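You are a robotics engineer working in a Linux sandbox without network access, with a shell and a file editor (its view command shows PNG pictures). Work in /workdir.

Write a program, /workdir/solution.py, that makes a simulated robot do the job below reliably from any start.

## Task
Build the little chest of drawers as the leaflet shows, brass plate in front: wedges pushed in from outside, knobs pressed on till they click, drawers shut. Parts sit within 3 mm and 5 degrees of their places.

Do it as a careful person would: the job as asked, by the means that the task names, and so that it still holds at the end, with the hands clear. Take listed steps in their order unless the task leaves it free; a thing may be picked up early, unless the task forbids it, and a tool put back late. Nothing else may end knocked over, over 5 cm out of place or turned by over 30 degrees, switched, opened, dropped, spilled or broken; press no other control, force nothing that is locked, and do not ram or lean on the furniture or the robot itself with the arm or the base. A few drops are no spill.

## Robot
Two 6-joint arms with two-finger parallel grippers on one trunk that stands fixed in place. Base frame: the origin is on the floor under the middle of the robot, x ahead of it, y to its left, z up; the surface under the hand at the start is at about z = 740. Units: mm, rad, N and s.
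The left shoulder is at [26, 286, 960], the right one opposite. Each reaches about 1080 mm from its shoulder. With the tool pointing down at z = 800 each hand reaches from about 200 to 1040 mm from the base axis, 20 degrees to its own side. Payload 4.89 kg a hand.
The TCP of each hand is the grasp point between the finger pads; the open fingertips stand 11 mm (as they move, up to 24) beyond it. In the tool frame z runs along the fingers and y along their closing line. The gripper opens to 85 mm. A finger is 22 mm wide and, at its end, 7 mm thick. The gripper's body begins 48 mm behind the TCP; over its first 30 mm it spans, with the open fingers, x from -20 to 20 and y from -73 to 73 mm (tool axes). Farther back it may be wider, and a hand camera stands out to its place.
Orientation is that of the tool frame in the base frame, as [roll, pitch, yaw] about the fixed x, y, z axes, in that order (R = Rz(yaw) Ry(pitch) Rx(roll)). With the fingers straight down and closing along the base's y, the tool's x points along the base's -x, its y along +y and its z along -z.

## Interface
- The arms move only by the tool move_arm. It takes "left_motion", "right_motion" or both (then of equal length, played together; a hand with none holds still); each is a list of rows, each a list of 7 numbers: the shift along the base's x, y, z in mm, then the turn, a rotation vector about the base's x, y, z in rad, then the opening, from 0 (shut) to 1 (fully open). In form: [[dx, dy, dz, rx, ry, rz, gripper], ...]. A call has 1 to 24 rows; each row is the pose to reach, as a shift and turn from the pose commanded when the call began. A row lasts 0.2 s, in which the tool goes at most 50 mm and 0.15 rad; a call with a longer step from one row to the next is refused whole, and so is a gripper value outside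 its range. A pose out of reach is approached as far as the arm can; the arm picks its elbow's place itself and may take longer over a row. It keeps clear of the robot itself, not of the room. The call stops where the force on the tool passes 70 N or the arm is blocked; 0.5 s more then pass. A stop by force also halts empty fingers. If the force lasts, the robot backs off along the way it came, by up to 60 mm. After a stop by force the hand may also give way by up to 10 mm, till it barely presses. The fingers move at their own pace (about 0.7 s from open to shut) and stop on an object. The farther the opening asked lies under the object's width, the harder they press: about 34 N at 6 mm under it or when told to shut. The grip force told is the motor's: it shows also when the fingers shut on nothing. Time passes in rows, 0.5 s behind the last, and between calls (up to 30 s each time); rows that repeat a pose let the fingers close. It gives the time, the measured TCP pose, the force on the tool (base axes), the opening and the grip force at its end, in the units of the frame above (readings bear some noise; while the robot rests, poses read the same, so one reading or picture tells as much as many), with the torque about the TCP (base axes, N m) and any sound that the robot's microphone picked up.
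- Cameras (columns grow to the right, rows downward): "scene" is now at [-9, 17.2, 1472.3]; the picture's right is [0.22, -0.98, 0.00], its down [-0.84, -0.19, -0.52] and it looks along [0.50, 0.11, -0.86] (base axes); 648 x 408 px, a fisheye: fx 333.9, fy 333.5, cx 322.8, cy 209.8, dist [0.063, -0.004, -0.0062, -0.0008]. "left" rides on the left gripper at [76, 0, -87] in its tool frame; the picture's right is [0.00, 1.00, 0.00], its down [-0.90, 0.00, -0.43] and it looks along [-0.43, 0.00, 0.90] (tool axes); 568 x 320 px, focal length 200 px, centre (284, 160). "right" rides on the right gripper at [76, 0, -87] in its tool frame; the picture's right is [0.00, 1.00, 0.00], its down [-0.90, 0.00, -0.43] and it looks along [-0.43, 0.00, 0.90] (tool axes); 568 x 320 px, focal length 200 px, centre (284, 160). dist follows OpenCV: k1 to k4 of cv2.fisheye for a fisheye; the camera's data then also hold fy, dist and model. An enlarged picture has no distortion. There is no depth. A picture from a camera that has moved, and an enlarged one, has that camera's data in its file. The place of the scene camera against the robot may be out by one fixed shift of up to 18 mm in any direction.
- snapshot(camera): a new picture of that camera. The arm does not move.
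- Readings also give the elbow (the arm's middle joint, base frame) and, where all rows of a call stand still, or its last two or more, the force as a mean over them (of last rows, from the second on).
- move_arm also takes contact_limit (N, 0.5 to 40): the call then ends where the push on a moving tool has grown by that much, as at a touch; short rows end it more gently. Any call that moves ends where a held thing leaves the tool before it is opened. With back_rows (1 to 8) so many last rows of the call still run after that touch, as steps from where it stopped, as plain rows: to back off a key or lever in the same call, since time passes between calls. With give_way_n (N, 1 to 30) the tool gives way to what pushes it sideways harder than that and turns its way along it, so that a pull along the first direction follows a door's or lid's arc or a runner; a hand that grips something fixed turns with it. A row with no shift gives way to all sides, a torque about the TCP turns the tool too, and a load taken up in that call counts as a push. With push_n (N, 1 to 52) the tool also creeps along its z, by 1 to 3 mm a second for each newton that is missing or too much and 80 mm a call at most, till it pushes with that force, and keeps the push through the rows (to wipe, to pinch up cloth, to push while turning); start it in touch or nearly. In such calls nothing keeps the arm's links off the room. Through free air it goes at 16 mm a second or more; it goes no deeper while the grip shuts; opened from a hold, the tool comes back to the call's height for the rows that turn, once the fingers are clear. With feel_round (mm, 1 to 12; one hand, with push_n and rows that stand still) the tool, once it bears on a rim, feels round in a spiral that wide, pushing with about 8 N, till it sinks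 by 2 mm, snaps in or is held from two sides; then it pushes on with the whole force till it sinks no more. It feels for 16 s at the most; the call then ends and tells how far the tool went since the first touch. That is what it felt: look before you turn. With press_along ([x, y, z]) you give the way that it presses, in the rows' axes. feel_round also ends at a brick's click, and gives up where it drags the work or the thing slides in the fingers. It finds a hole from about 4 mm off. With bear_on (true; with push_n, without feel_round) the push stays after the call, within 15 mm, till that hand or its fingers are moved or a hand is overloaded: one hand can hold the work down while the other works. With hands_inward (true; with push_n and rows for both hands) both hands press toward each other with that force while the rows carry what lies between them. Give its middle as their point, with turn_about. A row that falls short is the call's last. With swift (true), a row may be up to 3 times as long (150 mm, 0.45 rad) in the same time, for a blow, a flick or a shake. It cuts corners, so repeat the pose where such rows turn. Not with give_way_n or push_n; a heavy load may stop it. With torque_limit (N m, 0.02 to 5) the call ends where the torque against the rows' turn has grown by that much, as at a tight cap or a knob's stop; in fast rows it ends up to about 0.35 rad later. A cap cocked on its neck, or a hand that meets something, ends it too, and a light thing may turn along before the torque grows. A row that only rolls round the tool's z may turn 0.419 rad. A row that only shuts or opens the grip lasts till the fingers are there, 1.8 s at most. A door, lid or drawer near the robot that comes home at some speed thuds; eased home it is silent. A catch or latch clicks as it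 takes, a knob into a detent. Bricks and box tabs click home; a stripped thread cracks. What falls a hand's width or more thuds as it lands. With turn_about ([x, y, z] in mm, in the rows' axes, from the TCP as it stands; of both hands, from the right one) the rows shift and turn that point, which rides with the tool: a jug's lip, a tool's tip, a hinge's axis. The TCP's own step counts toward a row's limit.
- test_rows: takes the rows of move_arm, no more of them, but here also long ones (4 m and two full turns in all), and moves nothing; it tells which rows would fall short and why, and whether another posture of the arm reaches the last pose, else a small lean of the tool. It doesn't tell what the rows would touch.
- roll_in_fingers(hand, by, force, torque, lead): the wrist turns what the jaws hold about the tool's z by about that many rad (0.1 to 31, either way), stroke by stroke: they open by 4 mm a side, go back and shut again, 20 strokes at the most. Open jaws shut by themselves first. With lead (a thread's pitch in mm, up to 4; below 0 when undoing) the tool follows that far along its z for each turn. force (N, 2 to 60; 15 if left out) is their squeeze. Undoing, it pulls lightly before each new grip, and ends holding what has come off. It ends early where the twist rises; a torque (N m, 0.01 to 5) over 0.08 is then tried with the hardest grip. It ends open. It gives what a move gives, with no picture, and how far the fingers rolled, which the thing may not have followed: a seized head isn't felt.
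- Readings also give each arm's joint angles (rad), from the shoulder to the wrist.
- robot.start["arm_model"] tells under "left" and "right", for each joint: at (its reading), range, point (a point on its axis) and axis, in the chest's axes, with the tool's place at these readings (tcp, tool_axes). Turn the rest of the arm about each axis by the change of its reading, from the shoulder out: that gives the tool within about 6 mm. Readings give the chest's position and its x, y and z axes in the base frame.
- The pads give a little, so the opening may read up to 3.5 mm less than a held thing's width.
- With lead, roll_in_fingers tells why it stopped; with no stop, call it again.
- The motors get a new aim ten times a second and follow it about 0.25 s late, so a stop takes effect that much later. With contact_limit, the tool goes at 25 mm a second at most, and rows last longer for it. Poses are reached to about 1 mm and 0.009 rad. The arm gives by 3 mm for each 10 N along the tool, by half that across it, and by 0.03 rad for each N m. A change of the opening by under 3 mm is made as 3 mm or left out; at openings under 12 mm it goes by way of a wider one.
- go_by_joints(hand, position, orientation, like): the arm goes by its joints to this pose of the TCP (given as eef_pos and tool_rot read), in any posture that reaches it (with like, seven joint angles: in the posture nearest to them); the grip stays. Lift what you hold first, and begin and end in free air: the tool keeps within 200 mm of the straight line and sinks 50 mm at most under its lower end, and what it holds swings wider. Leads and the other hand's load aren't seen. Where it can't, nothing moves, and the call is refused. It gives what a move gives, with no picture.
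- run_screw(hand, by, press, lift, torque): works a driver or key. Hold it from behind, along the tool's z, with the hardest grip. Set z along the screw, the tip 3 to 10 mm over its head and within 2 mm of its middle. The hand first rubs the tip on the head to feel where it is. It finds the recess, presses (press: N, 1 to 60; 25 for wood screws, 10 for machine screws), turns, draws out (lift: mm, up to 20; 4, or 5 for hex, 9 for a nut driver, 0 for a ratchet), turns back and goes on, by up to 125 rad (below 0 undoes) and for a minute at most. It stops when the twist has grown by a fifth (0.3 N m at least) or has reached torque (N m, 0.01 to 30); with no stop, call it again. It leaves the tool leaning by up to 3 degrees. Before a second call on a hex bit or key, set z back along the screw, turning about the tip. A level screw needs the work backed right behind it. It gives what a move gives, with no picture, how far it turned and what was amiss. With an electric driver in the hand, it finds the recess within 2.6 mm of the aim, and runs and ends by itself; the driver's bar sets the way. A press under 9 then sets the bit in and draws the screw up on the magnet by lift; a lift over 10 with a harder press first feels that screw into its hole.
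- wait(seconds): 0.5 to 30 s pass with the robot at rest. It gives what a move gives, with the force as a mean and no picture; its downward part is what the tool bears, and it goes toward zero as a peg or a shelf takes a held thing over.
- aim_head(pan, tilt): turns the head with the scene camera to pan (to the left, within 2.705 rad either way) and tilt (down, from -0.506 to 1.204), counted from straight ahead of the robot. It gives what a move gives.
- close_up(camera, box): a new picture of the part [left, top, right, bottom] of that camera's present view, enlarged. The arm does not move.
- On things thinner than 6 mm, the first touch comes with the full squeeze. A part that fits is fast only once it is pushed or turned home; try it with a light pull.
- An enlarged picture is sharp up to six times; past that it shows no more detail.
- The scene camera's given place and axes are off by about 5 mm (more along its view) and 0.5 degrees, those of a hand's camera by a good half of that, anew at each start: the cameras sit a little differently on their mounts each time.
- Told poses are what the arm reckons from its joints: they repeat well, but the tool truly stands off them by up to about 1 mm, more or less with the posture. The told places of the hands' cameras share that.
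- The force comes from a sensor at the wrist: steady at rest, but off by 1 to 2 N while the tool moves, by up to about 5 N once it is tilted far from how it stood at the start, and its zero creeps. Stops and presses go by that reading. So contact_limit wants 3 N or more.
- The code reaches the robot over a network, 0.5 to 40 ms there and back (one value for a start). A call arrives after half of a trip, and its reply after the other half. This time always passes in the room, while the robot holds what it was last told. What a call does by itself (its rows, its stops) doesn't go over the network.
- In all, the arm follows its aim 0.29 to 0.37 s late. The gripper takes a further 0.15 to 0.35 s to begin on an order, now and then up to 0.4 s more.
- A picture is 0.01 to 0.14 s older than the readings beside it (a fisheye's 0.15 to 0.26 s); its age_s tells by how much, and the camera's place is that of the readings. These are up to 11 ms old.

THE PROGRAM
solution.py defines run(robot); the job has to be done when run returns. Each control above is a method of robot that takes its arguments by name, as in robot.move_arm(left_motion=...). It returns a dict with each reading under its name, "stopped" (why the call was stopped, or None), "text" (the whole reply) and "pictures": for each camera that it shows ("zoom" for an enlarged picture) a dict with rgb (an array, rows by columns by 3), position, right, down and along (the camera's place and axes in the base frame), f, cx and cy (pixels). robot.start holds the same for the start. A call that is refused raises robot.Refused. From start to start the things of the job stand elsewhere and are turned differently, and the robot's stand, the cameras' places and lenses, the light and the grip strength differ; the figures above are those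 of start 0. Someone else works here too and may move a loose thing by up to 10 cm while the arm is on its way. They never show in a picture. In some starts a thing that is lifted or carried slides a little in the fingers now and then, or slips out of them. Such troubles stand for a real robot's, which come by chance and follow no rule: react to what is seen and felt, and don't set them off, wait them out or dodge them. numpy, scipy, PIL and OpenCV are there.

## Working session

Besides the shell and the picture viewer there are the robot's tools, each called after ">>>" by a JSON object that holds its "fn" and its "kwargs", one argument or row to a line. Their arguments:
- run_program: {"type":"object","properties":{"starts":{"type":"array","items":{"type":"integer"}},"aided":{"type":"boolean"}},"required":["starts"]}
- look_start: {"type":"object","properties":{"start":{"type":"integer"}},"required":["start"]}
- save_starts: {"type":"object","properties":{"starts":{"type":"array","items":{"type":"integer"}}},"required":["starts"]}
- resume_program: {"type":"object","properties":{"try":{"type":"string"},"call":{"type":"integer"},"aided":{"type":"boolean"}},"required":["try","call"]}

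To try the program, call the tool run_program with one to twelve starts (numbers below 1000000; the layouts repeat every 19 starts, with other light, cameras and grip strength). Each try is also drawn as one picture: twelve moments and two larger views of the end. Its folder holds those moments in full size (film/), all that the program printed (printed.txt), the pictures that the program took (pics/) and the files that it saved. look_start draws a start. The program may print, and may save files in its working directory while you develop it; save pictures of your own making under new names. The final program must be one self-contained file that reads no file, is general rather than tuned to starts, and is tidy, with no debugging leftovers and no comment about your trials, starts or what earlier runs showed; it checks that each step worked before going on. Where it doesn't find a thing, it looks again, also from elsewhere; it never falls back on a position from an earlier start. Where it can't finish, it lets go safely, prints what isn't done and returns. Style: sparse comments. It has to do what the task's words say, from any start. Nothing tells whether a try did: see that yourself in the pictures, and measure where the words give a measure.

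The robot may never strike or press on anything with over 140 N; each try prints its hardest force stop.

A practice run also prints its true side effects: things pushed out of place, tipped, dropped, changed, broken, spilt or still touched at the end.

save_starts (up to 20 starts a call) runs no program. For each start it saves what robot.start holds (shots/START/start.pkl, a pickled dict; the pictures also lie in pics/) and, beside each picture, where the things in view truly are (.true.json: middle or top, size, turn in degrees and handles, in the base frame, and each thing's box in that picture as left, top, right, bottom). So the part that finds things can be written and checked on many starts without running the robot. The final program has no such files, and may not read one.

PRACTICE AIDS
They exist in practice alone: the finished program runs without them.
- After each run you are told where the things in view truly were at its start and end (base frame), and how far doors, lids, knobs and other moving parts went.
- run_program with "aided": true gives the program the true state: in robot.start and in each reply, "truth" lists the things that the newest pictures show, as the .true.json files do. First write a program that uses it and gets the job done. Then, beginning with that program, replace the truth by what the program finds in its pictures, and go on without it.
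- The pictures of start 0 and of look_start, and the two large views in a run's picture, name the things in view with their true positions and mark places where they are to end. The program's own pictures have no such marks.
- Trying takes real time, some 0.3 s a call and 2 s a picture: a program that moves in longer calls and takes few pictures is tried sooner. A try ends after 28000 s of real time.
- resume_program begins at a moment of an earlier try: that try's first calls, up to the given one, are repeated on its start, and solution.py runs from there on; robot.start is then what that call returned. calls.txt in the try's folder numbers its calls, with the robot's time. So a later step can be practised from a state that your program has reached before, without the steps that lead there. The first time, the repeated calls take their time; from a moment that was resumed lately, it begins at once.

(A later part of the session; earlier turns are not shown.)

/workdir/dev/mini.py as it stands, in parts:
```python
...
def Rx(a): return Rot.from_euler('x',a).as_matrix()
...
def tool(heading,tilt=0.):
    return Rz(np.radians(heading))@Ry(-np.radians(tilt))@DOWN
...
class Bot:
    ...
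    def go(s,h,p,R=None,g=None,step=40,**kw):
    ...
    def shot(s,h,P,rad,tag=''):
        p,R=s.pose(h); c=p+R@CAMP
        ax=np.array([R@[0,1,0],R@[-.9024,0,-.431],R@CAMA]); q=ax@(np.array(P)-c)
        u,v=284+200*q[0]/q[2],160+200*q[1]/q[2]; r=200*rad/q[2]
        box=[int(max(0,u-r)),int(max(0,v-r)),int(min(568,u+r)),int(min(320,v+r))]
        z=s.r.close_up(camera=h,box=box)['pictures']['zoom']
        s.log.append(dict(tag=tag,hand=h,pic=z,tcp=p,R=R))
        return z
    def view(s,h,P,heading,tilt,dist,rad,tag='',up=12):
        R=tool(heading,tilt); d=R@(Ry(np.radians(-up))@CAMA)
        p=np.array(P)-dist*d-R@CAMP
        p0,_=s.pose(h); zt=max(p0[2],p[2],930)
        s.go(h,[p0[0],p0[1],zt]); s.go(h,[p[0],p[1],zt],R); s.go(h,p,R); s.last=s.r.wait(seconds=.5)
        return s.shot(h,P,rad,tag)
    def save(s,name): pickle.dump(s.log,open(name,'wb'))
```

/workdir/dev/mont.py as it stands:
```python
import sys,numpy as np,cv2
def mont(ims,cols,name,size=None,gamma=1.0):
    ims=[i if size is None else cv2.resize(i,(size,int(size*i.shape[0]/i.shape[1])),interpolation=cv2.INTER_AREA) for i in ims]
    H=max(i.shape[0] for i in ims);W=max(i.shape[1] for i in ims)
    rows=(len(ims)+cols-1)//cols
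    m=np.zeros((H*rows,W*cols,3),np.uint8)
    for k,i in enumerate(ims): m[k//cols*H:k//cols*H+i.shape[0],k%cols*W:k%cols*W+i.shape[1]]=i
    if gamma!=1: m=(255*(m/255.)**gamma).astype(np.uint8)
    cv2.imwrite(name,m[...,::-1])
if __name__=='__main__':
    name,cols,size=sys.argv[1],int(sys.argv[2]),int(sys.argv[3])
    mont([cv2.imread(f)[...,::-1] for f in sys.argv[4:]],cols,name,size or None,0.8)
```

View /workdir/pics/m1.png

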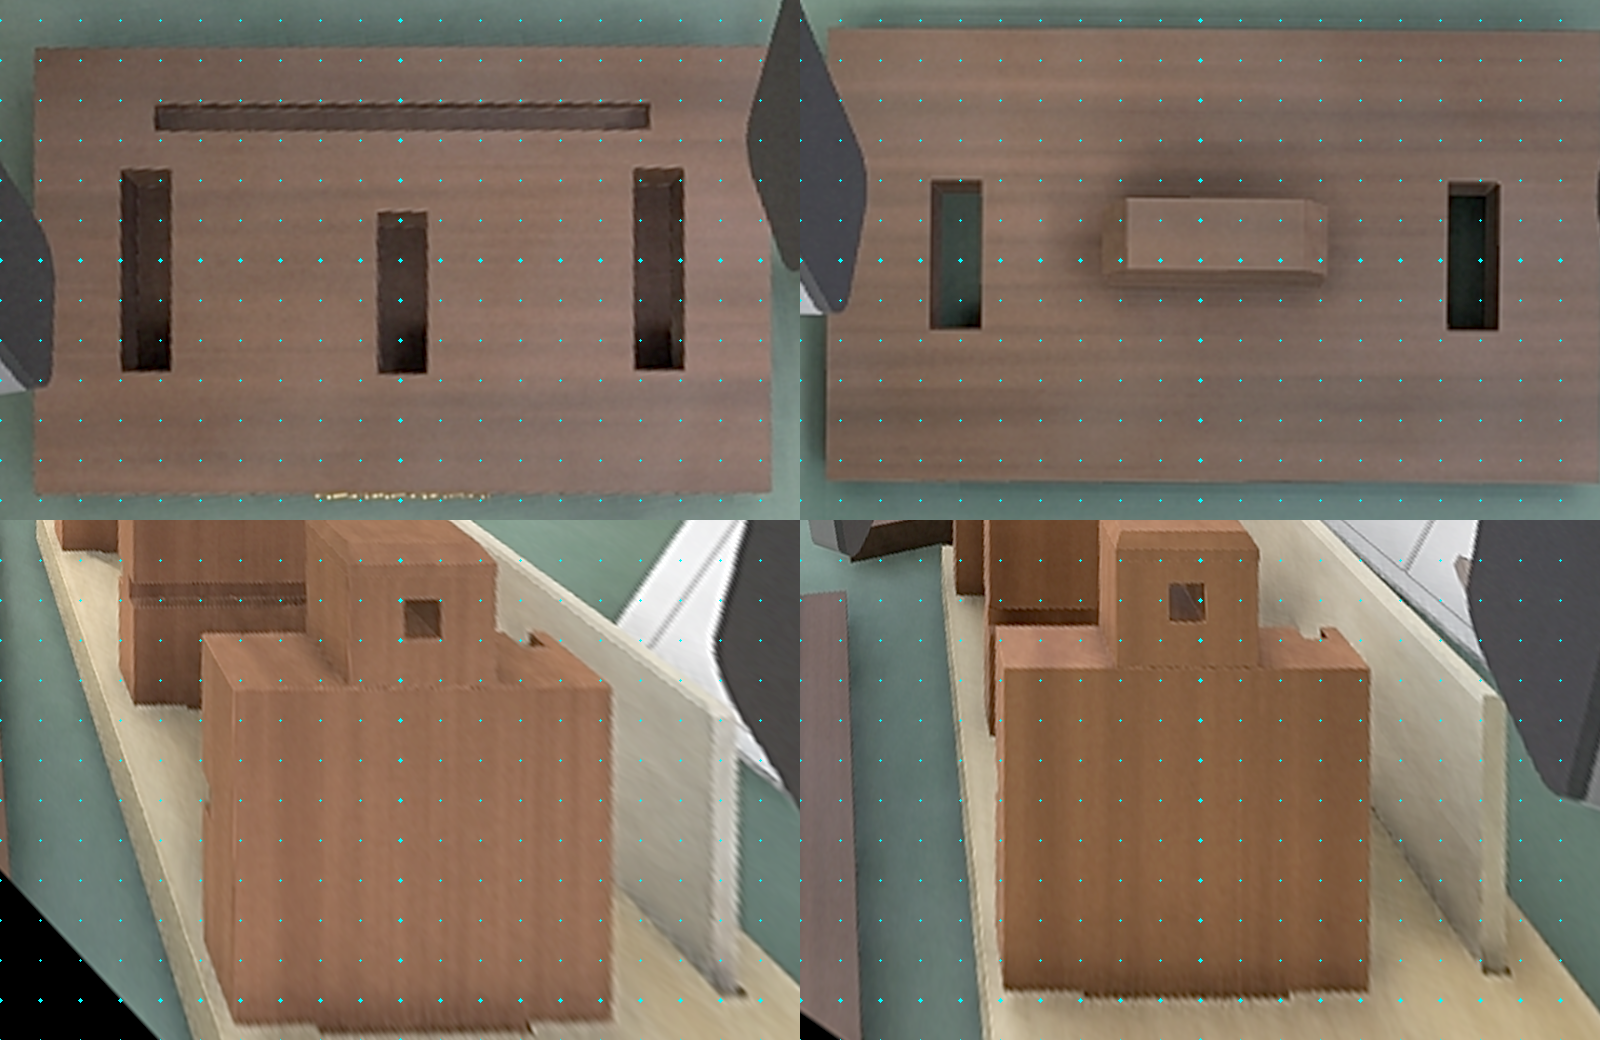

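```bash
mkdir -p /workdir/src && cd /workdir && cat > src/a_base.py <<'E'
"""Builds the little chest of drawers: plinth, sides, partition, back, cover, wedges, shelves, drawers, knobs."""
import itertools

import cv2
import numpy as np
from scipy.spatial import ConvexHull
from scipy.spatial.transform import Rotation

X, Y, Z = np.eye(3)
TABLE = 740.0
rad = np.radians


class Failed(Exception):
    """A step that did not work."""


# ---------------------------------------------------------------- poses (4 x 4, mm)

def shift(x=0.0, y=0.0, z=0.0):
    pose = np.eye(4)
    pose[:3, 3] = x, y, z
    return pose


def turn(axis, degrees):
    pose = np.eye(4)
    pose[:3, :3] = Rotation.from_rotvec(np.asarray(axis, float) * rad(degrees)).as_matrix()
    return pose


def inv(pose):
    back = np.eye(4)
    back[:3, :3] = pose[:3, :3].T
    back[:3, 3] = -pose[:3, :3].T @ pose[:3, 3]
    return back


def place(pose, points):
    return np.asarray(points, float) @ pose[:3, :3].T + pose[:3, 3]


def moved(pose, step):
    """The pose after a shift and a turn about its own origin, both in base axes."""
    new = pose.copy()
    new[:3, :3] = Rotation.from_rotvec(step[3:]).as_matrix() @ pose[:3, :3]
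    new[:3, 3] += step[:3]
    return new


def step_between(a, b):
    return np.r_[b[:3, 3] - a[:3, 3], Rotation.from_matrix(b[:3, :3] @ a[:3, :3].T).as_rotvec()]


def gap_between(a, b):
    """Distance in mm and angle in degrees."""
    step = step_between(a, b)
    return np.linalg.norm(step[:3]), np.degrees(np.linalg.norm(step[3:]))


def raised(pose, height):
    return shift(z=height) @ pose


def heading_of(vector):
    return np.degrees(np.arctan2(vector[1], vector[0]))


def wrapped(degrees, period=360.0):
    return (degrees + period / 2) % period - period / 2


def unit(vectors):
    return vectors / np.maximum(np.linalg.norm(vectors, axis=-1, keepdims=True), 1e-9)


def pointing(heading=0.0, tilt=0.0):
    """Tool turn: fingers down, leaning by tilt towards the heading, the camera behind them."""
    return turn(Z, heading) @ turn(Y, 180 - tilt)

E
cat > src/b_shapes.py <<'E'

# ---------------------------------------------------------------- shapes

def box(x, y, z):
    return np.array(list(itertools.product(x, y, z)), float)


def both(half):
    return -half, half


def hull(*corners):
    return np.vstack(corners)


def ring(radius, z, count=16):
    angles = np.arange(count) * 2 * np.pi / count
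    return np.c_[radius * np.cos(angles), radius * np.sin(angles), np.full(count, z)]


def cut(size, *holes):
    """A box less some boxes, as a list of boxes."""
    pieces = [np.array(size, float)]
    for hole in np.array(holes, float):
        kept = []
        for piece in pieces:
            if (hole[:, 0] >= piece[:, 1]).any() or (hole[:, 1] <= piece[:, 0]).any():
                kept.append(piece)
                continue
            for axis, end in itertools.product((2, 1, 0), (0, 1)):
                if piece[axis, 0] < hole[axis, end] < piece[axis, 1]:
                    slab = piece.copy()
                    slab[axis, 1 - end] = piece[axis, end] = hole[axis, end]
                    kept.append(slab)
        pieces = kept
    return [box(*piece) for piece in pieces]


class Shape:
    """A union of convex solids, with points sampled along its edges and over its faces."""

    def __init__(self, solids, spacing=2.0):
        self.solids = solids
        self.corners = np.vstack(solids)
        self.low, self.high = self.corners.min(0), self.corners.max(0)
        self.middle = (self.low + self.high) / 2
        self.radius = np.linalg.norm(self.corners - self.middle, axis=1).max()
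        hulls = [ConvexHull(solid) for solid in solids]
        planes = [np.unique(h.equations.round(6), axis=0) for h in hulls]
        most = max(map(len, planes))
        self.planes = np.array([p[np.arange(most) % len(p)] for p in planes])
        self._sample_edges(hulls, spacing)
        self._sample_faces(hulls, 2 * spacing)

    def _sample_edges(self, hulls, spacing):
        found = []
        for h in hulls:
            for face, others in enumerate(h.neighbors):
                for other in others[others > face]:
                    n1, n2 = h.equations[[face, other], :3]
                    if n1 @ n2 < 0.9999:
                        a, b = h.points[np.intersect1d(h.simplices[face], h.simplices[other])]
                        count = max(1, round(np.linalg.norm(b - a) / spacing))
                        found += [(a + (b - a) * (i + 0.5) / count, unit(b - a), n1, n2) for i in range(count)]
        points, along, n1, n2 = np.array(found).transpose(1, 0, 2)
        angles = (np.arange(24) + 0.5) * np.pi / 12
        around = np.cos(angles)[:, None, None] * n1 + np.sin(angles)[:, None, None] * np.cross(along, n1)
        filled = np.mean([self.depth(points + 0.05 * side + 0.01 * along) > -1e-4 for side in around], axis=0)
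        keep = np.flatnonzero((np.abs(filled - 0.5) > 0.02) & (filled < 0.98))
        keep = keep[np.unique(points[keep].round(1), axis=0, return_index=True)[1]]
        self.points, self.along, self.n1, self.n2 = points[keep], along[keep], n1[keep], n2[keep]
        self.soft = np.abs(filled[keep] - 0.5) < 0.1

    def _sample_faces(self, hulls, spacing):
        triangles = np.vstack([h.points[h.simplices] for h in hulls])
        normals = np.vstack([h.equations[:, :3] for h in hulls])
        areas = np.linalg.norm(np.cross(*(triangles[:, 1:] - triangles[:, :1]).transpose(1, 0, 2)), axis=1) / 2
        random = np.random.default_rng(0)
        chosen = random.choice(len(areas), int(areas.sum() / spacing ** 2) + 20, p=areas / areas.sum())
        points = np.einsum('nk,nkd->nd', random.dirichlet(np.ones(3), len(chosen)), triangles[chosen])
        self.skin = points[self.depth(points + 0.1 * normals[chosen]) < 0]

    def depth(self, points):
        """How far inside the points lie; below zero they are at least that far outside."""
        return -(self.planes[..., :3] @ points.T + self.planes[..., 3:]).max(1).min(0)

    def hides(self, points, eye, margin=-0.1):
        """Which of the points the shape, grown by the margin, hides from the eye."""
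        start = self.planes[..., :3] @ points.T + self.planes[..., 3:] - margin
        rate = self.planes[..., :3] @ (eye - points).T
        rate[np.abs(rate) < 1e-9] = 1e-9
        crossing = -start / rate
        enter = np.where(rate < 0, crossing, 0).max(1)
        leave = np.where(rate > 0, crossing, 1).min(1)
        return (np.maximum(enter, 0) < np.minimum(leave, 1)).any(0)

E
cat > src/d_vision.py <<'E'

# ---------------------------------------------------------------- seeing

class View:
    """An undistorted picture and the pose of its camera (x right, y down, z along)."""

    def __init__(self, picture, correction=np.eye(4)):
        self.rgb = np.asarray(picture['rgb'])
        self.f, self.centre = picture['f'], np.array([picture['cx'], picture['cy']])
        self.size = np.array(self.rgb.shape[1::-1])
        self.told = camera_pose(picture)
        self.pose = self.told @ correction
        self.tone = cv2.GaussianBlur(np.log(self.rgb.astype(np.float32) + 25), (0, 0), 0.7)
        self.blockers = []

    @property
    def eye(self):
        return self.pose[:3, 3]

    def project(self, points):
        local = (points - self.eye) @ self.pose[:3, :3]
        return self.centre + self.f * local[..., :2] / np.maximum(local[..., 2:], 1.0)

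    def rays(self, pixels):
        flat = (np.asarray(pixels, float) - self.centre) / self.f
        return np.concatenate([flat, np.ones_like(flat[..., :1])], -1) @ self.pose[:3, :3].T

    def on_plane(self, pixels, height):
        rays = self.rays(pixels)
        return self.eye + rays * (height - self.eye[2]) / np.minimum(rays[..., 2:], -1e-3)

    def pixel_size(self, point):
        return max((point - self.eye) @ self.pose[:3, 2], 30.0) / self.f

    def shows(self, points, others=(), border=3):
        pixels = self.project(points)
        seen = ((pixels > border) & (pixels < self.size - border)).all(1)
        for shape, pose, margin in [(*other, -0.1) for other in others] + self.blockers:
            if seen.any():
                back = inv(pose)
                seen[seen] = ~shape.hides(place(back, points[seen]), place(back, self.eye), margin)
        return seen

    def sample(self, image, pixels):
        where = (pixels - 0.5).astype(np.float32)
        return cv2.remap(image, where[..., 0], where[..., 1], cv2.INTER_LINEAR, borderMode=cv2.BORDER_REPLICATE)


def camera_pose(picture):
    pose = shift(*picture['position'])
    pose[:3, :3] = Rotation.from_matrix(np.array([picture[k] for k in ('right', 'down', 'along')]).T).as_matrix()
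    return pose


def visible_edges(view, shape, pose, others=()):
    """Edge points in sight: in space, in the picture, and their normals in the picture."""
    eye = place(inv(pose), view.eye)
    sight = unit(eye - shape.points)
    outline = (sight * shape.n1).sum(1) * (sight * shape.n2).sum(1) < 0
    keep = np.flatnonzero((outline | ~shape.soft) & (np.abs((sight * shape.along).sum(1)) < 0.97))
    keep = keep[view.shows(place(pose, shape.points[keep]), [(shape, pose), *others])]
    points = place(pose, shape.points[keep])
    pixels = view.project(points)
    along = unit(view.project(points + 0.1 * shape.along[keep] @ pose[:3, :3].T) - pixels)
    return points, pixels, along[:, ::-1] * [1, -1]


class EdgeScan:
    """Contrast across a shape's edges in one view, and how a change of its pose shifts them."""
    STEP = 0.5

    def __init__(self, view, shape, pose, others, spread):
        points, pixels, normals = visible_edges(view, shape, pose, others)
        local = (points - view.eye) @ view.pose[:3, :3]
        slope = np.c_[normals, -(normals * local[:, :2]).sum(1) / local[:, 2]] * view.f / local[:, 2:]
        slope = slope @ view.pose[:3, :3].T
        self.jacobian = np.c_[slope, np.cross(points - pose[:3, 3], slope)]
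        self.count = len(points)
        if not self.count:
            return
        self.reach = int(np.clip(np.linalg.norm(self.jacobian @ spread, axis=1).max() + 4, 5, 70) / self.STEP)
        self.offsets = np.arange(-self.reach, self.reach + 1) * self.STEP
        lines = pixels[:, None] + normals[:, None] * (np.arange(-self.reach - 2, self.reach + 3) * self.STEP)[:, None]
        aside = normals[:, None, ::-1] * [1, -1]
        tones = np.mean([view.sample(view.tone, lines + k * aside) for k in (-2, -1, 0, 1, 2)], axis=0)
        self.contrast = np.linalg.norm(tones[:, 4:] - tones[:, :-4], axis=2)
        self.strength = self.contrast ** 2 / (self.contrast ** 2 + 0.12 ** 2)

    def score(self, steps, blur):
        """Summed edge strength after each of the steps."""
        merit = cv2.GaussianBlur(self.strength, (0, 1), max(blur / self.STEP, 0.5))
        index = np.rint(steps @ self.jacobian.T / self.STEP).astype(int) + self.reach
        return merit[np.arange(self.count), np.clip(index, 0, 2 * self.reach)].sum(1)

    def nearest(self, step, width):
        """For each point the offset and weight of the edge that best explains it after the step."""
        left, mid, right = self.contrast[:, :-2], self.contrast[:, 1:-1], self.contrast[:, 2:]
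        peak = (mid > left) & (mid >= right)
        offsets = self.offsets[1:-1] + self.STEP * 0.5 * (right - left) / np.maximum(2 * mid - left - right, 1e-6) * peak
        miss = offsets - (self.jacobian @ step)[:, None]
        weight = peak * self.strength[:, 1:-1] * np.exp(-0.5 * (miss / width) ** 2)
        best = np.arange(self.count), weight.argmax(1)
        return offsets[best], weight[best]


def leeway(shifts, turns, frame=np.eye(4)):
    """Columns: how far a pose may be off along (mm) and about (degrees) the frame's axes."""
    axes = frame[:3, :3]
    return np.block([[axes * shifts, np.zeros((3, 3))], [np.zeros((3, 3)), axes * rad(turns)]])


class Fit:
    """The pose, near a guess, at which a shape's edges lie on those in the views."""

    def __init__(self, views, shape, guess, spread, others=(), search=True):
        self.pose, self.match, self.count, self.information = guess, 0.0, 0, np.zeros((6, 6))
        used = np.zeros(6)
        for stage in range(0 if search else 1, 3):
            scans = [EdgeScan(view, shape, self.pose, others, spread * (stage == 0)) for view in views]
            scans = [scan for scan in scans if scan.count]
            self.count = sum(scan.count for scan in scans)
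            if self.count < 8:
                self.match = 0.0
                return
            change = self._search(scans, spread) if stage == 0 else np.zeros(6)
            change = self._settle(scans, spread, used, change, (1.5, 1.0, 0.7)[stage])
            used += change
            self.pose = moved(self.pose, spread @ change)
        self.match = np.concatenate([scan.nearest(spread @ change, 1.0)[1] for scan in scans]).mean()

    @staticmethod
    def _search(scans, spread):
        random = np.random.default_rng(0)
        swing = np.median(np.concatenate([np.linalg.norm(scan.jacobian @ spread, axis=1) for scan in scans]))
        best = np.zeros((1, 6))
        for scale, count in ((1.0, 4000), (0.3, 2000), (0.12, 1000), (0.05, 600)):
            tries = best[random.integers(len(best), size=count)] + scale * random.uniform(-1, 1, (count, 6))
            tries = np.vstack([best, np.clip(tries, -1.1, 1.1)])
            scores = sum(scan.score(tries @ spread.T, max(0.12 * scale * swing, 0.5)) for scan in scans)
            best = tries[np.argsort(-scores * (1 - 0.01 * (tries ** 2).sum(1)))[:12]]
        return best[0]

    def _settle(self, scans, spread, used, change, width):
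        jacobian = np.vstack([scan.jacobian for scan in scans])
        slopes = jacobian @ spread
        for _ in range(4):
            offsets, weights = map(np.concatenate, zip(*(scan.nearest(spread @ change, width) for scan in scans)))
            weights = weights * 0.5
            change = np.linalg.solve(slopes.T @ (slopes * weights[:, None]) + 4 * np.eye(6),
                                     slopes.T @ (weights * offsets) - 4 * used)
        self.information = jacobian.T @ (jacobian * weights[:, None])
        return change

E
cat > dev/lib.py <<'E'
import glob,os
_here=os.path.dirname(os.path.abspath(__file__))
for _f in sorted(glob.glob(_here+'/../src/*.py')): exec(compile(open(_f).read(),_f,'exec'))
import pickle,sys,time
from mont import mont
def overlay(view,items,scale=2,gamma=.75,others=()):
    im=cv2.resize((255*(view.rgb/255.)**gamma).astype(np.uint8),None,fx=scale,fy=scale,interpolation=cv2.INTER_CUBIC)
    for k,(shape,pose) in enumerate(items):
        _,px,_=visible_edges(view,shape,pose,[o for j,o in enumerate(items) if j!=k]+list(others))
        col=[(0,255,255),(255,255,0),(255,0,255),(0,255,0),(60,60,255)][k%5]
        for u,v in px: cv2.circle(im,(int((u*scale-.5)*16),int((v*scale-.5)*16)),12,col,-1,cv2.LINE_AA,4)
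    return im
np.set_printoptions(precision=2,suppress=True,linewidth=160)
E
cat > dev/t1.py <<'E'
from lib import *
from scipy.optimize import least_squares
L=pickle.load(open('runs/004_start0/geo0.pkl','rb'))
def plinth(p):
    return Shape(cut((both(92),both(56),(-18,0)),
      ((-p['sx']-p['w'],-p['sx']+p['w']),both(p['sl']),(-15,1)),((p['sx']-p['w'],p['sx']+p['w']),both(p['sl']),(-15,1)),
      (both(p['w']),(p['my']-p['ml'],p['my']+p['ml']),(-15,1)),(both(p['gl']),(p['gy']-p['gw'],p['gy']+p['gw']),(-4,1))))
p=dict(sx=64,w=6.3,sl=25.3,my=-6,ml=20.3,gl=61.6,gy=38.3,gw=3.35)
t=time.time();S=plinth(p);print(time.time()-t,len(S.points),len(S.solids),len(S.skin))
T0=shift(412,33,758)@turn(Z,-99)
ims=[]
for l in L[:4]:
    v=View(l['pic']); t=time.time()
    f=Fit([v],S,T0,leeway([6,6,6],[1,1,1.5]))
    print(time.time()-t,f.match,f.count,step_between(T0,f.pose)*[1,1,1,57.3,57.3,57.3])
    ims.append(overlay(v,[(S,f.pose)])[:,250:950])
mont(ims,2,'pics/m1.png')
E
PYTHONPATH=dev python3 dev/t1.py
```

```text
Traceback (most recent call last):
  File "/workdir/dev/t1.py", line 1, in <module>
    from lib import *
  File "/workdir/dev/lib.py", line 3, in <module>
    for _f in sorted(glob.glob(_here+'/../src/*.py')): exec(compile(open(_f).read(),_f,'exec'))
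                                                       ~~~~^^^^^^^^^^^^^^^^^^^^^^^^^^^^^^^^^^^^
  File "/workdir/dev/../src/a_base.py", line 4, in <module>
    import cv2
ModuleNotFoundError: No module named 'cv2'
```

View /workdir/pics/m1.png

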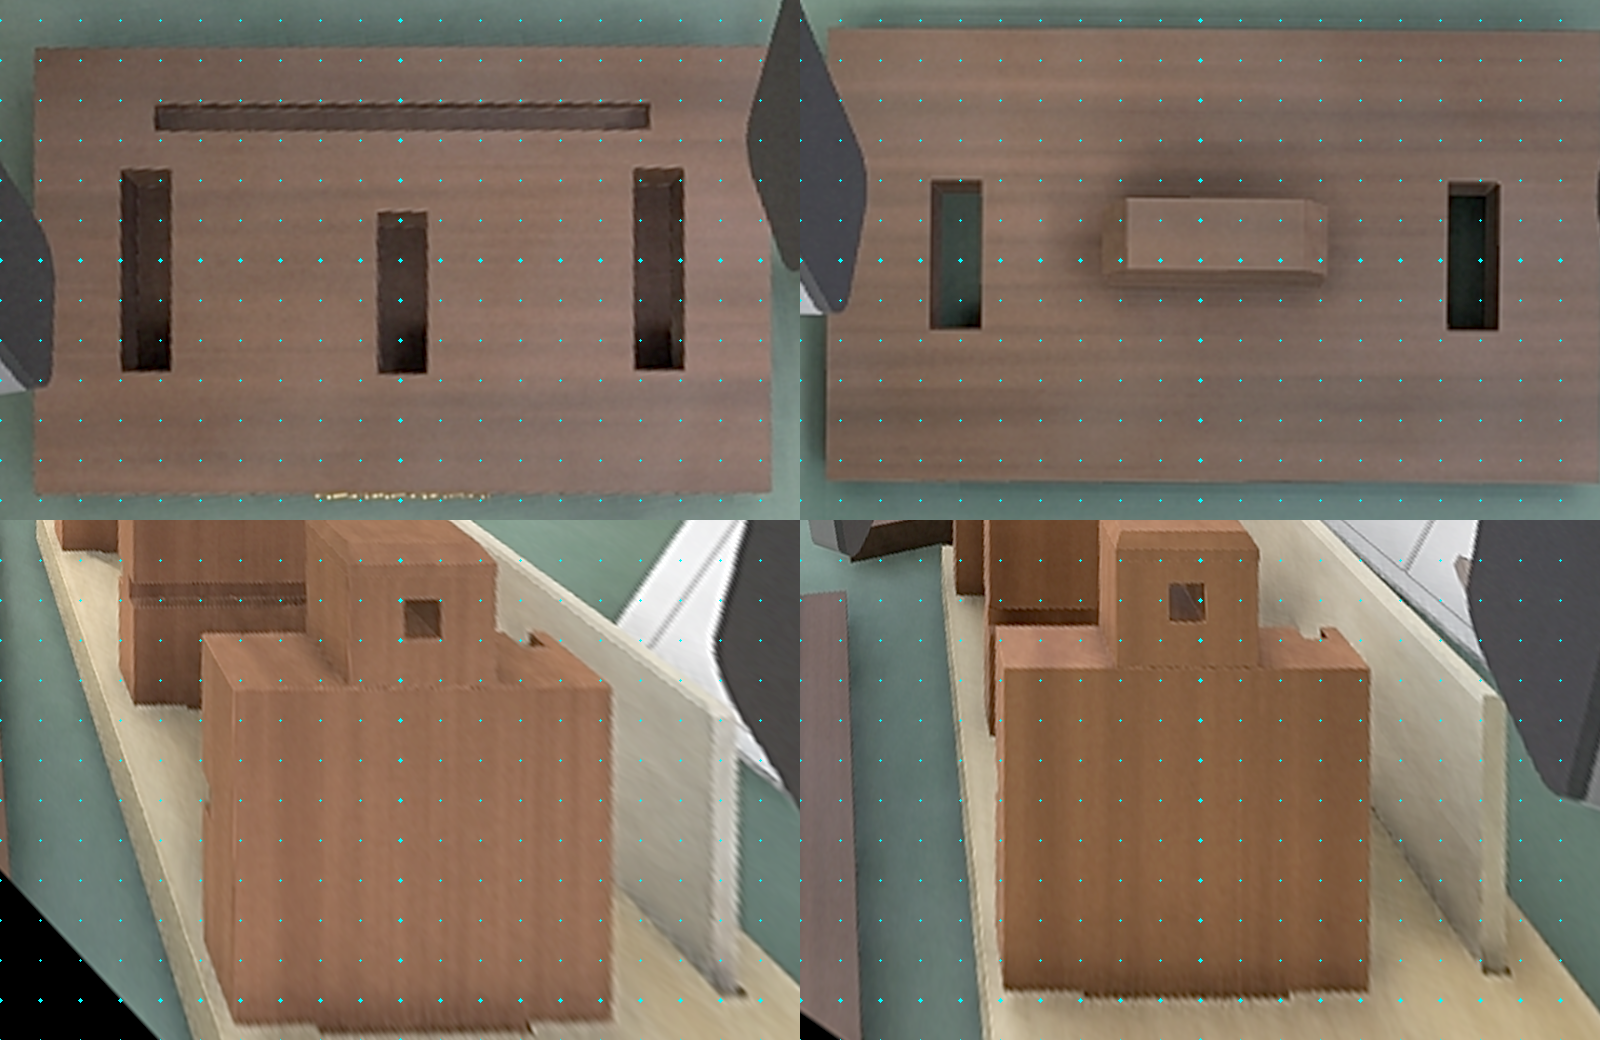

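```bash
cd /workdir; python3 dev/t1.py
```

```text
0.45334649085998535 1356 14 3569
0.8545167446136475 0.7752879835291449 903 [-2.45 -0.09  0.29  0.11  0.56  0.12]
0.36066436767578125 0.8585194902060133 853 [ 1.61 -1.63 -1.27 -0.27 -0.18  0.07]
0.4074699878692627 0.8415386700009466 880 [-0.59  3.73 -1.38  0.39  0.08  0.07]
0.2287125587463379 0.8444004265223216 797 [-1.82  0.14 -1.82 -0.01  0.46  0.1 ]
```

View /workdir/pics/m1.png

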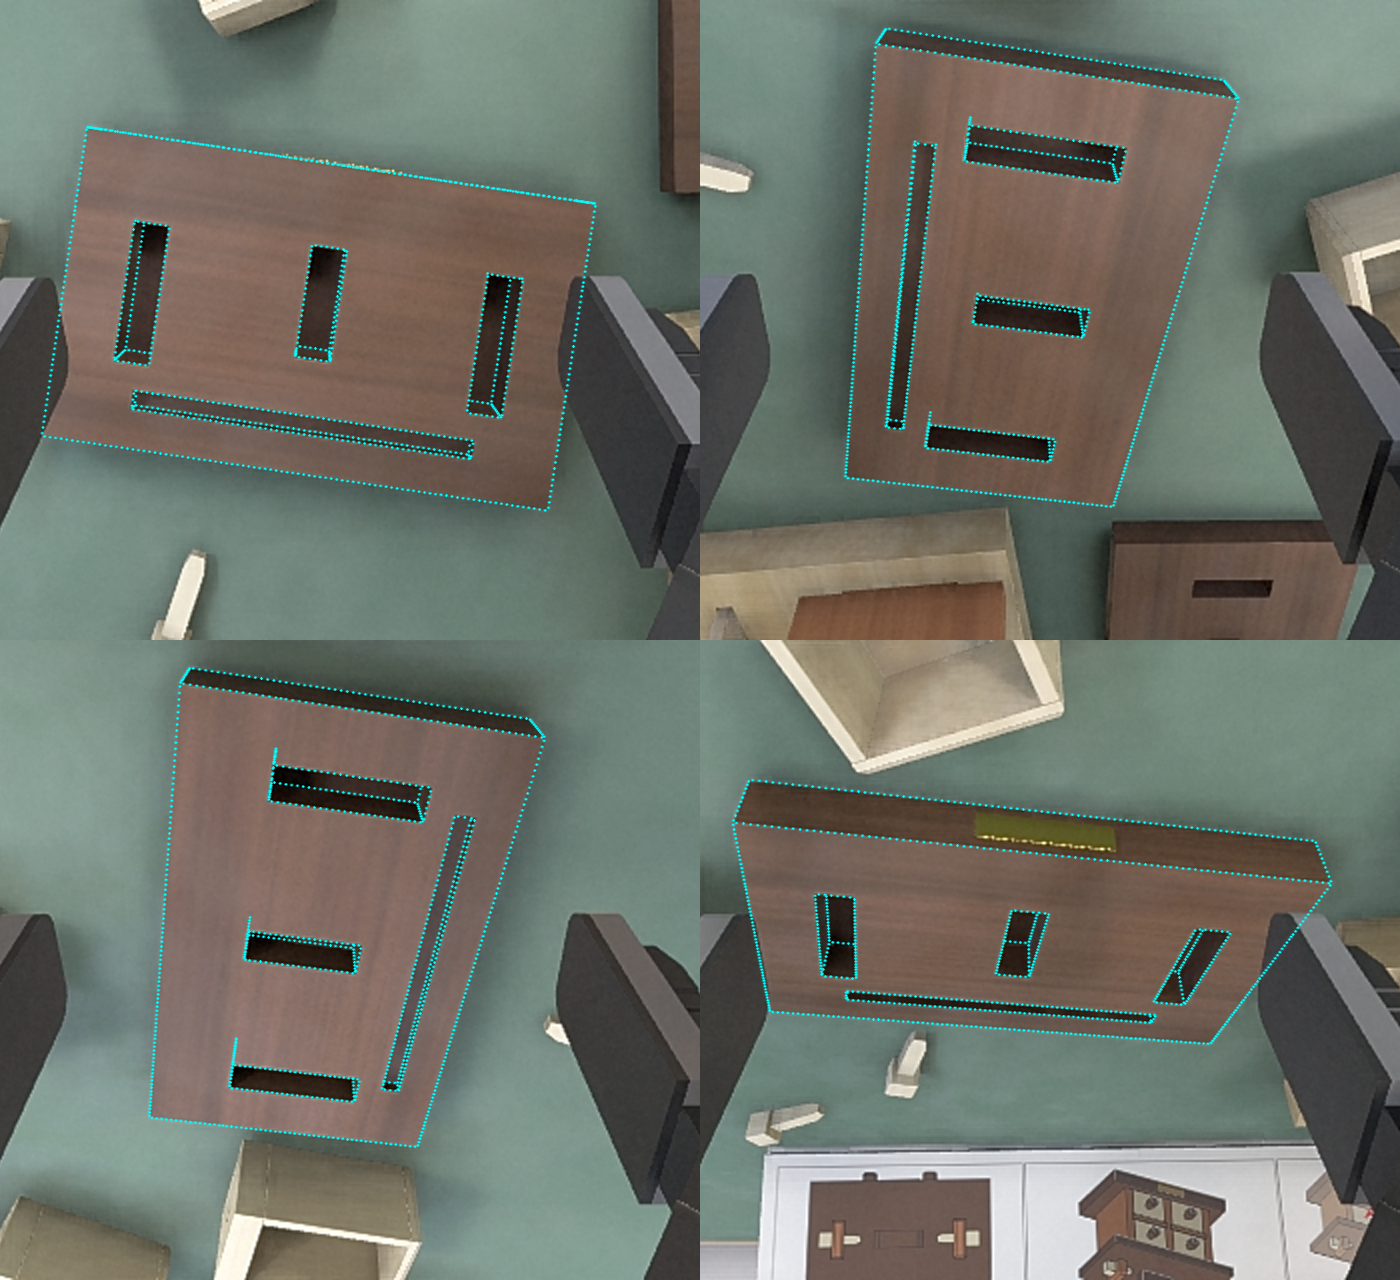

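```bash
cd /workdir; sed -i 's/margin=-0.1)/margin=-0.005)/' src/b_shapes.py; sed -i 's/(\*other, -0.1)/(*other, -0.005)/' src/d_vision.py
cat dev/mini.py > solution.py; cat >> solution.py <<'E'
def run(robot):
    b=Bot(robot); t=time.time()
    def grip(h,g):
        b.grip[h]=g; b.last=robot.move_arm(**{h+'_motion':[[0,0,0,0,0,0,g]]}); print('grip',b.last[h+'_grip_width'],b.last[h+'_finger_force'],b.last['clock'])
    def F(h,tag): print(tag,b.last[h+'_eef_pos'],b.last[h+'_ft_force'],b.last['stopped'],b.last['clock'])
    b.go('right',[450,-200,1020]); b.go('right',[450,-200,950],tool(90,60))
    print(b.last['text'])
    S=np.array([450,60,1060.])
    b.go('left',S,tool(0)); b.last=robot.wait(seconds=1)
    b.shot('right',S+[0,0,60],150,'gripper')
    b.go('left',S,tool(90)); b.last=robot.wait(seconds=1)
    b.shot('right',S+[0,0,60],150,'gripper')
    grip('left',0)
    b.shot('right',S+[0,0,60],150,'gripper')
    b.log.append(dict(tag='own',pic=robot.snapshot(camera='left')['pictures']['left']))
    for tag,p,hd,w,low in (('side',[449,305,872],7,.45,60),('partition',[456,245,842],7,.4,45),('back',[537,255,835],-83,.3,45),('cover',[311,260,780],-89,.5,20)):
        p=np.array(p,float)
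        grip('left',w)
        b.go('left',[*p[:2],1000],tool(hd)); b.go('left',p+[0,0,40]); b.go('left',p,step=10); b.go('left',p,step=10); F('left','at')
        grip('left',0); F('left','gripped')
        b.go('left',p+[0,0,20],step=5); F('left','lifted')
        b.go('left',[*p[:2],1050]); S2=S+[0,0,low]
        b.go('left',S2,tool(0)); b.last=robot.wait(seconds=1); F('left','held')
        b.log.append(dict(tag='own',pic=robot.snapshot(camera='left')['pictures']['left']))
        b.shot('right',S2-[0,0,low],75,tag); b.log[-1]['holder']=b.pose('left')
        b.go('left',S2,Rx(-.7)@tool(90 if tag!='cover' else 0)); b.last=robot.wait(seconds=1)
        pp,RR=b.pose('left')
        b.shot('right',pp+RR[:,2]*low,75,tag); b.log[-1]['holder']=b.pose('left')
        if tag=='side':
            b.go('left',S2,tool(150)); b.last=robot.wait(seconds=1)
            b.shot('right',S2-[0,0,low],75,tag); b.log[-1]['holder']=b.pose('left')
        b.go('left',S2,tool(0))
        b.go('left',[*p[:2],1050],tool(hd)); b.go('left',p+[0,0,25]); b.go('left',p+[0,0,20]); b.go('left',p+[0,0,-2],step=4,contact_limit=6); F('left','back')
        print(b.last['text'][:400])
        grip('left',w); b.go('left',[*p[:2],1000])
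    b.go('left',[450,200,1020],tool(0)); grip('left',1); b.go('left',[450,200,950],tool(-90,60))
    b.go('right',[450,-200,1020],tool(0))
    S=np.array([450,0,1070.])
    for tag,p,hd,w,low,rad in (('knob',[636,-233,791],21,.35,25,25),('shelf',[464,-313,764],7,.85,20,50),('wedge',[600-15*np.cos(np.radians(114)),-97-15*np.sin(np.radians(114)),767],114,.35,20,30)):
        p=np.array(p,float)
        grip('right',w)
        b.go('right',[*p[:2],1000],tool(hd)); b.go('right',p+[0,0,40]); b.go('right',p,step=10,contact_limit=8); F('right','at')
        grip('right',0); F('right','gripped')
        b.go('right',p+[0,0,20],step=5); F('right','lifted')
        b.go('right',[*p[:2],1050]); S2=S+[0,0,low]
        b.go('right',S2,tool(0)); b.last=robot.wait(seconds=1); F('right','held')
        b.log.append(dict(tag='own',pic=robot.snapshot(camera='right')['pictures']['right']))
        b.shot('left',S2-[0,0,low],rad,tag); b.log[-1]['holder']=b.pose('right')
        b.go('right',S2,Rx(.6)@tool(-90)); b.last=robot.wait(seconds=1)
        pp,RR=b.pose('right')
        b.shot('left',pp+RR[:,2]*low,rad,tag); b.log[-1]['holder']=b.pose('right')
        b.go('right',S2,tool(0))
        b.go('right',[*p[:2],1050],tool(hd)); b.go('right',p+[0,0,25]); b.go('right',p+[0,0,20]); b.go('right',p+[0,0,-2],step=4,contact_limit=6); F('right','back')
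        grip('right',w); b.go('right',[*p[:2],1000])
    b.go('right',[560,-200,900],tool(0))
    for w in (0,.15,.35,.6,.7,.85,1):
        grip('right',w); b.go('right',[560,-200,775]); b.go('right',[560,-200,770]); b.go('right',[560,-200,745],step=1.1,contact_limit=3); F('right','table %s'%w); b.go('right',[560,-200,775])
    print(robot.test_rows(right_motion=[[0,0,100,0,0,0,1],[600,0,100,0,0,0,1]]))
    print(robot.test_rows(right_motion=[[0,0,100,0,0,0,1]]))
    b.save('geo1.pkl'); print(time.time()-t, b.last['clock'])
E
```

```text
(no output)
```

>>> {"fn": "run_program", "kwargs": {
  "starts": [0],
  "aided": true
}}

```text
start 0: the program ran to its end; ended at 331 s after 207 calls; force stops 0; side effects: none; picture: runs/005_start0/film.png
truly, at the start (base frame, mm): chest plinth middle [412.0, 33.0, 749.0], turned -99.0 degrees; left chest side middle [449.0, 305.0, 813.0], turned -83.0 degrees; right chest side middle [463.0, 186.0, 813.0], turned -83.0 degrees; chest partition middle [456.0, 245.0, 796.0], turned -83.0 degrees; chest backboard middle [537.0, 255.0, 789.0], turned -83.0 degrees; chest shelf middle [310.0, -328.0, 744.0], turned 169.0 degrees; chest shelf middle [464.0, -313.0, 744.0], turned -83.0 degrees; chest cover board middle [311.0, 260.0, 757.0], turned -89.0 degrees; tusk wedge middle [525.0, -20.0, 747.0], turned 161.0 degrees; tusk wedge middle [600.0, -97.0, 747.0], turned 114.0 degrees; small drawer middle [262.0, 7.0, 758.0], turned -69.0 degrees; small drawer middle [291.0, -164.0, 758.0], turned -120.0 degrees; small drawer middle [411.0, -118.0, 758.0], turned -104.0 degrees; small drawer middle [419.0, -222.0, 758.0], turned -96.0 degrees; drawer knob middle [636.0, -233.0, 763.0], turned -69.0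 degrees; drawer knob middle [672.0, -219.0, 763.0], turned -69.0 degrees
truly, at the end (base frame, mm): chest plinth middle [412.0, 33.0, 749.0], turned -99.0 degrees; left chest side middle [448.0, 305.0, 813.0], turned -83.0 degrees; right chest side middle [463.0, 186.0, 813.0], turned -83.0 degrees; chest partition middle [456.0, 245.0, 796.0], turned -83.0 degrees; chest backboard middle [537.0, 255.0, 797.0], turned -83.0 degrees; chest shelf middle [310.0, -328.0, 744.0], turned 169.0 degrees; chest shelf middle [304.0, -30.0, 767.0], turned 141.0 degrees; chest cover board middle [312.0, 261.0, 757.0], turned -89.0 degrees; tusk wedge middle [525.0, -20.0, 747.0], turned 161.0 degrees; tusk wedge middle [600.0, -96.0, 747.0], turned 114.0 degrees; small drawer middle [262.0, 6.0, 758.0], turned -70.0 degrees; small drawer middle [291.0, -164.0, 758.0], turned -120.0 degrees; small drawer middle [411.0, -118.0, 758.0], turned -104.0 degrees; small drawer middle [419.0, -222.0, 758.0], turned -96.0 degrees; drawer knob middle [636.0, -233.0, 763.0], turned -40.0 degrees; drawer knob middle [672.0, -219.0, 763.0], turned -69.0 degrees
yaw': -69.0, 'tilt': 0, 'foot_top_z': [750.0, 776.0]}], 'pictures': {}}
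{'stopped': None, 'text': 'every row is in reach', 'every row is in reach': '', 'truth': [{'name': 'chest plinth', 'centre': [412.0, 33.0, 749.0], 'size': [184.0, 112.0, 18.0], 'yaw': -99.0, 'tilt': 0, 'foot_top_z': [740.0, 758.0]}, {'name': 'left chest side', 'centre': [448.0, 305.0, 813.0], 'size': [12.0, 92.0, 128.0], 'yaw': -83.0, 'tilt': 0, 'foot_top_z': [749.0, 877.0]}, {'name': 'right chest side', 'centre': [463.0, 186.0, 813.0], 'size': [12.0, 92.0, 128.0], 'yaw': -83.0, 'tilt': 0, 'foot_top_z': [749.0, 877.0]}, {'name': 'chest partition', 'centre': [456.0, 245.0, 796.0], 'size': [12.0, 80.0, 95.0], 'yaw': -83.0, 'tilt': 0, 'foot_top_z': [749.0, 844.0]}, {'name': 'chest backboard', 'centre': [537.0, 255.0, 797.0], 'size': [122.0, 6.0, 85.0], 'yaw': -83.0, 'tilt': 8, 'foot_top_z': [746.0, 847.0]}, {'name': 'chest shelf', 'centre': [310.0, -328.0, 744.0], 'size': [58.0, 80.0, 8.0], 'yaw': 169.0, 'tilt': 0, 'foot_top_z': [740.0, 748.0]}, {'name': 'chest shelf', 'centre': [304.0, -30.0, 767.0], 'size': [58.0, 80.0, 8.0], 'yaw': 141.0, 'tilt': 32, 'foot_top_z': [740.0, 794.0]}, {'name': 'chest cover board', 'centre': [312.0, 261.0, 757.0], 'size': [192.0, 112.0, 34.0], 'yaw': -89.0, 'tilt': 0, 'foot_top_z': [740.0, 774.0]}, {'name': 'tusk wedge', 'centre': [525.0, -20.0, 747.0], 'size': [44.0, 14.0, 14.0], 'yaw': 161.0, 'tilt': 0, 'foot_top_z': [740.0, 754.0]}, {'name': 'tusk wedge', 'centre': [600.0, -96.0, 747.0], 'size': [44.0, 14.0, 14.0], 'yaw': 114.0, 'tilt': 0, 'foot_top_z': [740.0, 754.0]}, {'name': 'small drawer', 'centre': [262.0, 6.0, 758.0], 'size': [51.0, 36.0, 80.0], 'yaw': -70.0, 'tilt': 90, 'foot_top_z': [740.0, 776.0]}, {'name': 'small drawer', 'centre': [291.0, -164.0, 758.0], 'size': [51.0, 36.0, 80.0], 'yaw': -120.0, 'tilt': 90, 'foot_top_z': [740.0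, 776.0]}, {'name': 'small drawer', 'centre': [411.0, -118.0, 758.0], 'size': [51.0, 36.0, 80.0], 'yaw': -104.0, 'tilt': 90, 'foot_top_z': [740.0, 776.0]}, {'name': 'small drawer', 'centre': [419.0, -222.0, 758.0], 'size': [51.0, 36.0, 80.0], 'yaw': -96.0, 'tilt': 90, 'foot_top_z': [740.0, 776.0]}, {'name': 'drawer knob', 'centre': [636.0, -233.0, 763.0], 'size': [15.0, 15.0, 26.0], 'yaw': -40.0, 'tilt': 0, 'foot_top_z': [750.0, 776.0]}, {'name': 'drawer knob', 'centre': [672.0, -219.0, 763.0], 'size': [15.0, 15.0, 26.0], 'yaw': -69.0, 'tilt': 0, 'foot_top_z': [750.0, 776.0]}], 'pictures': {}}
375.54903960227966 331.3
```

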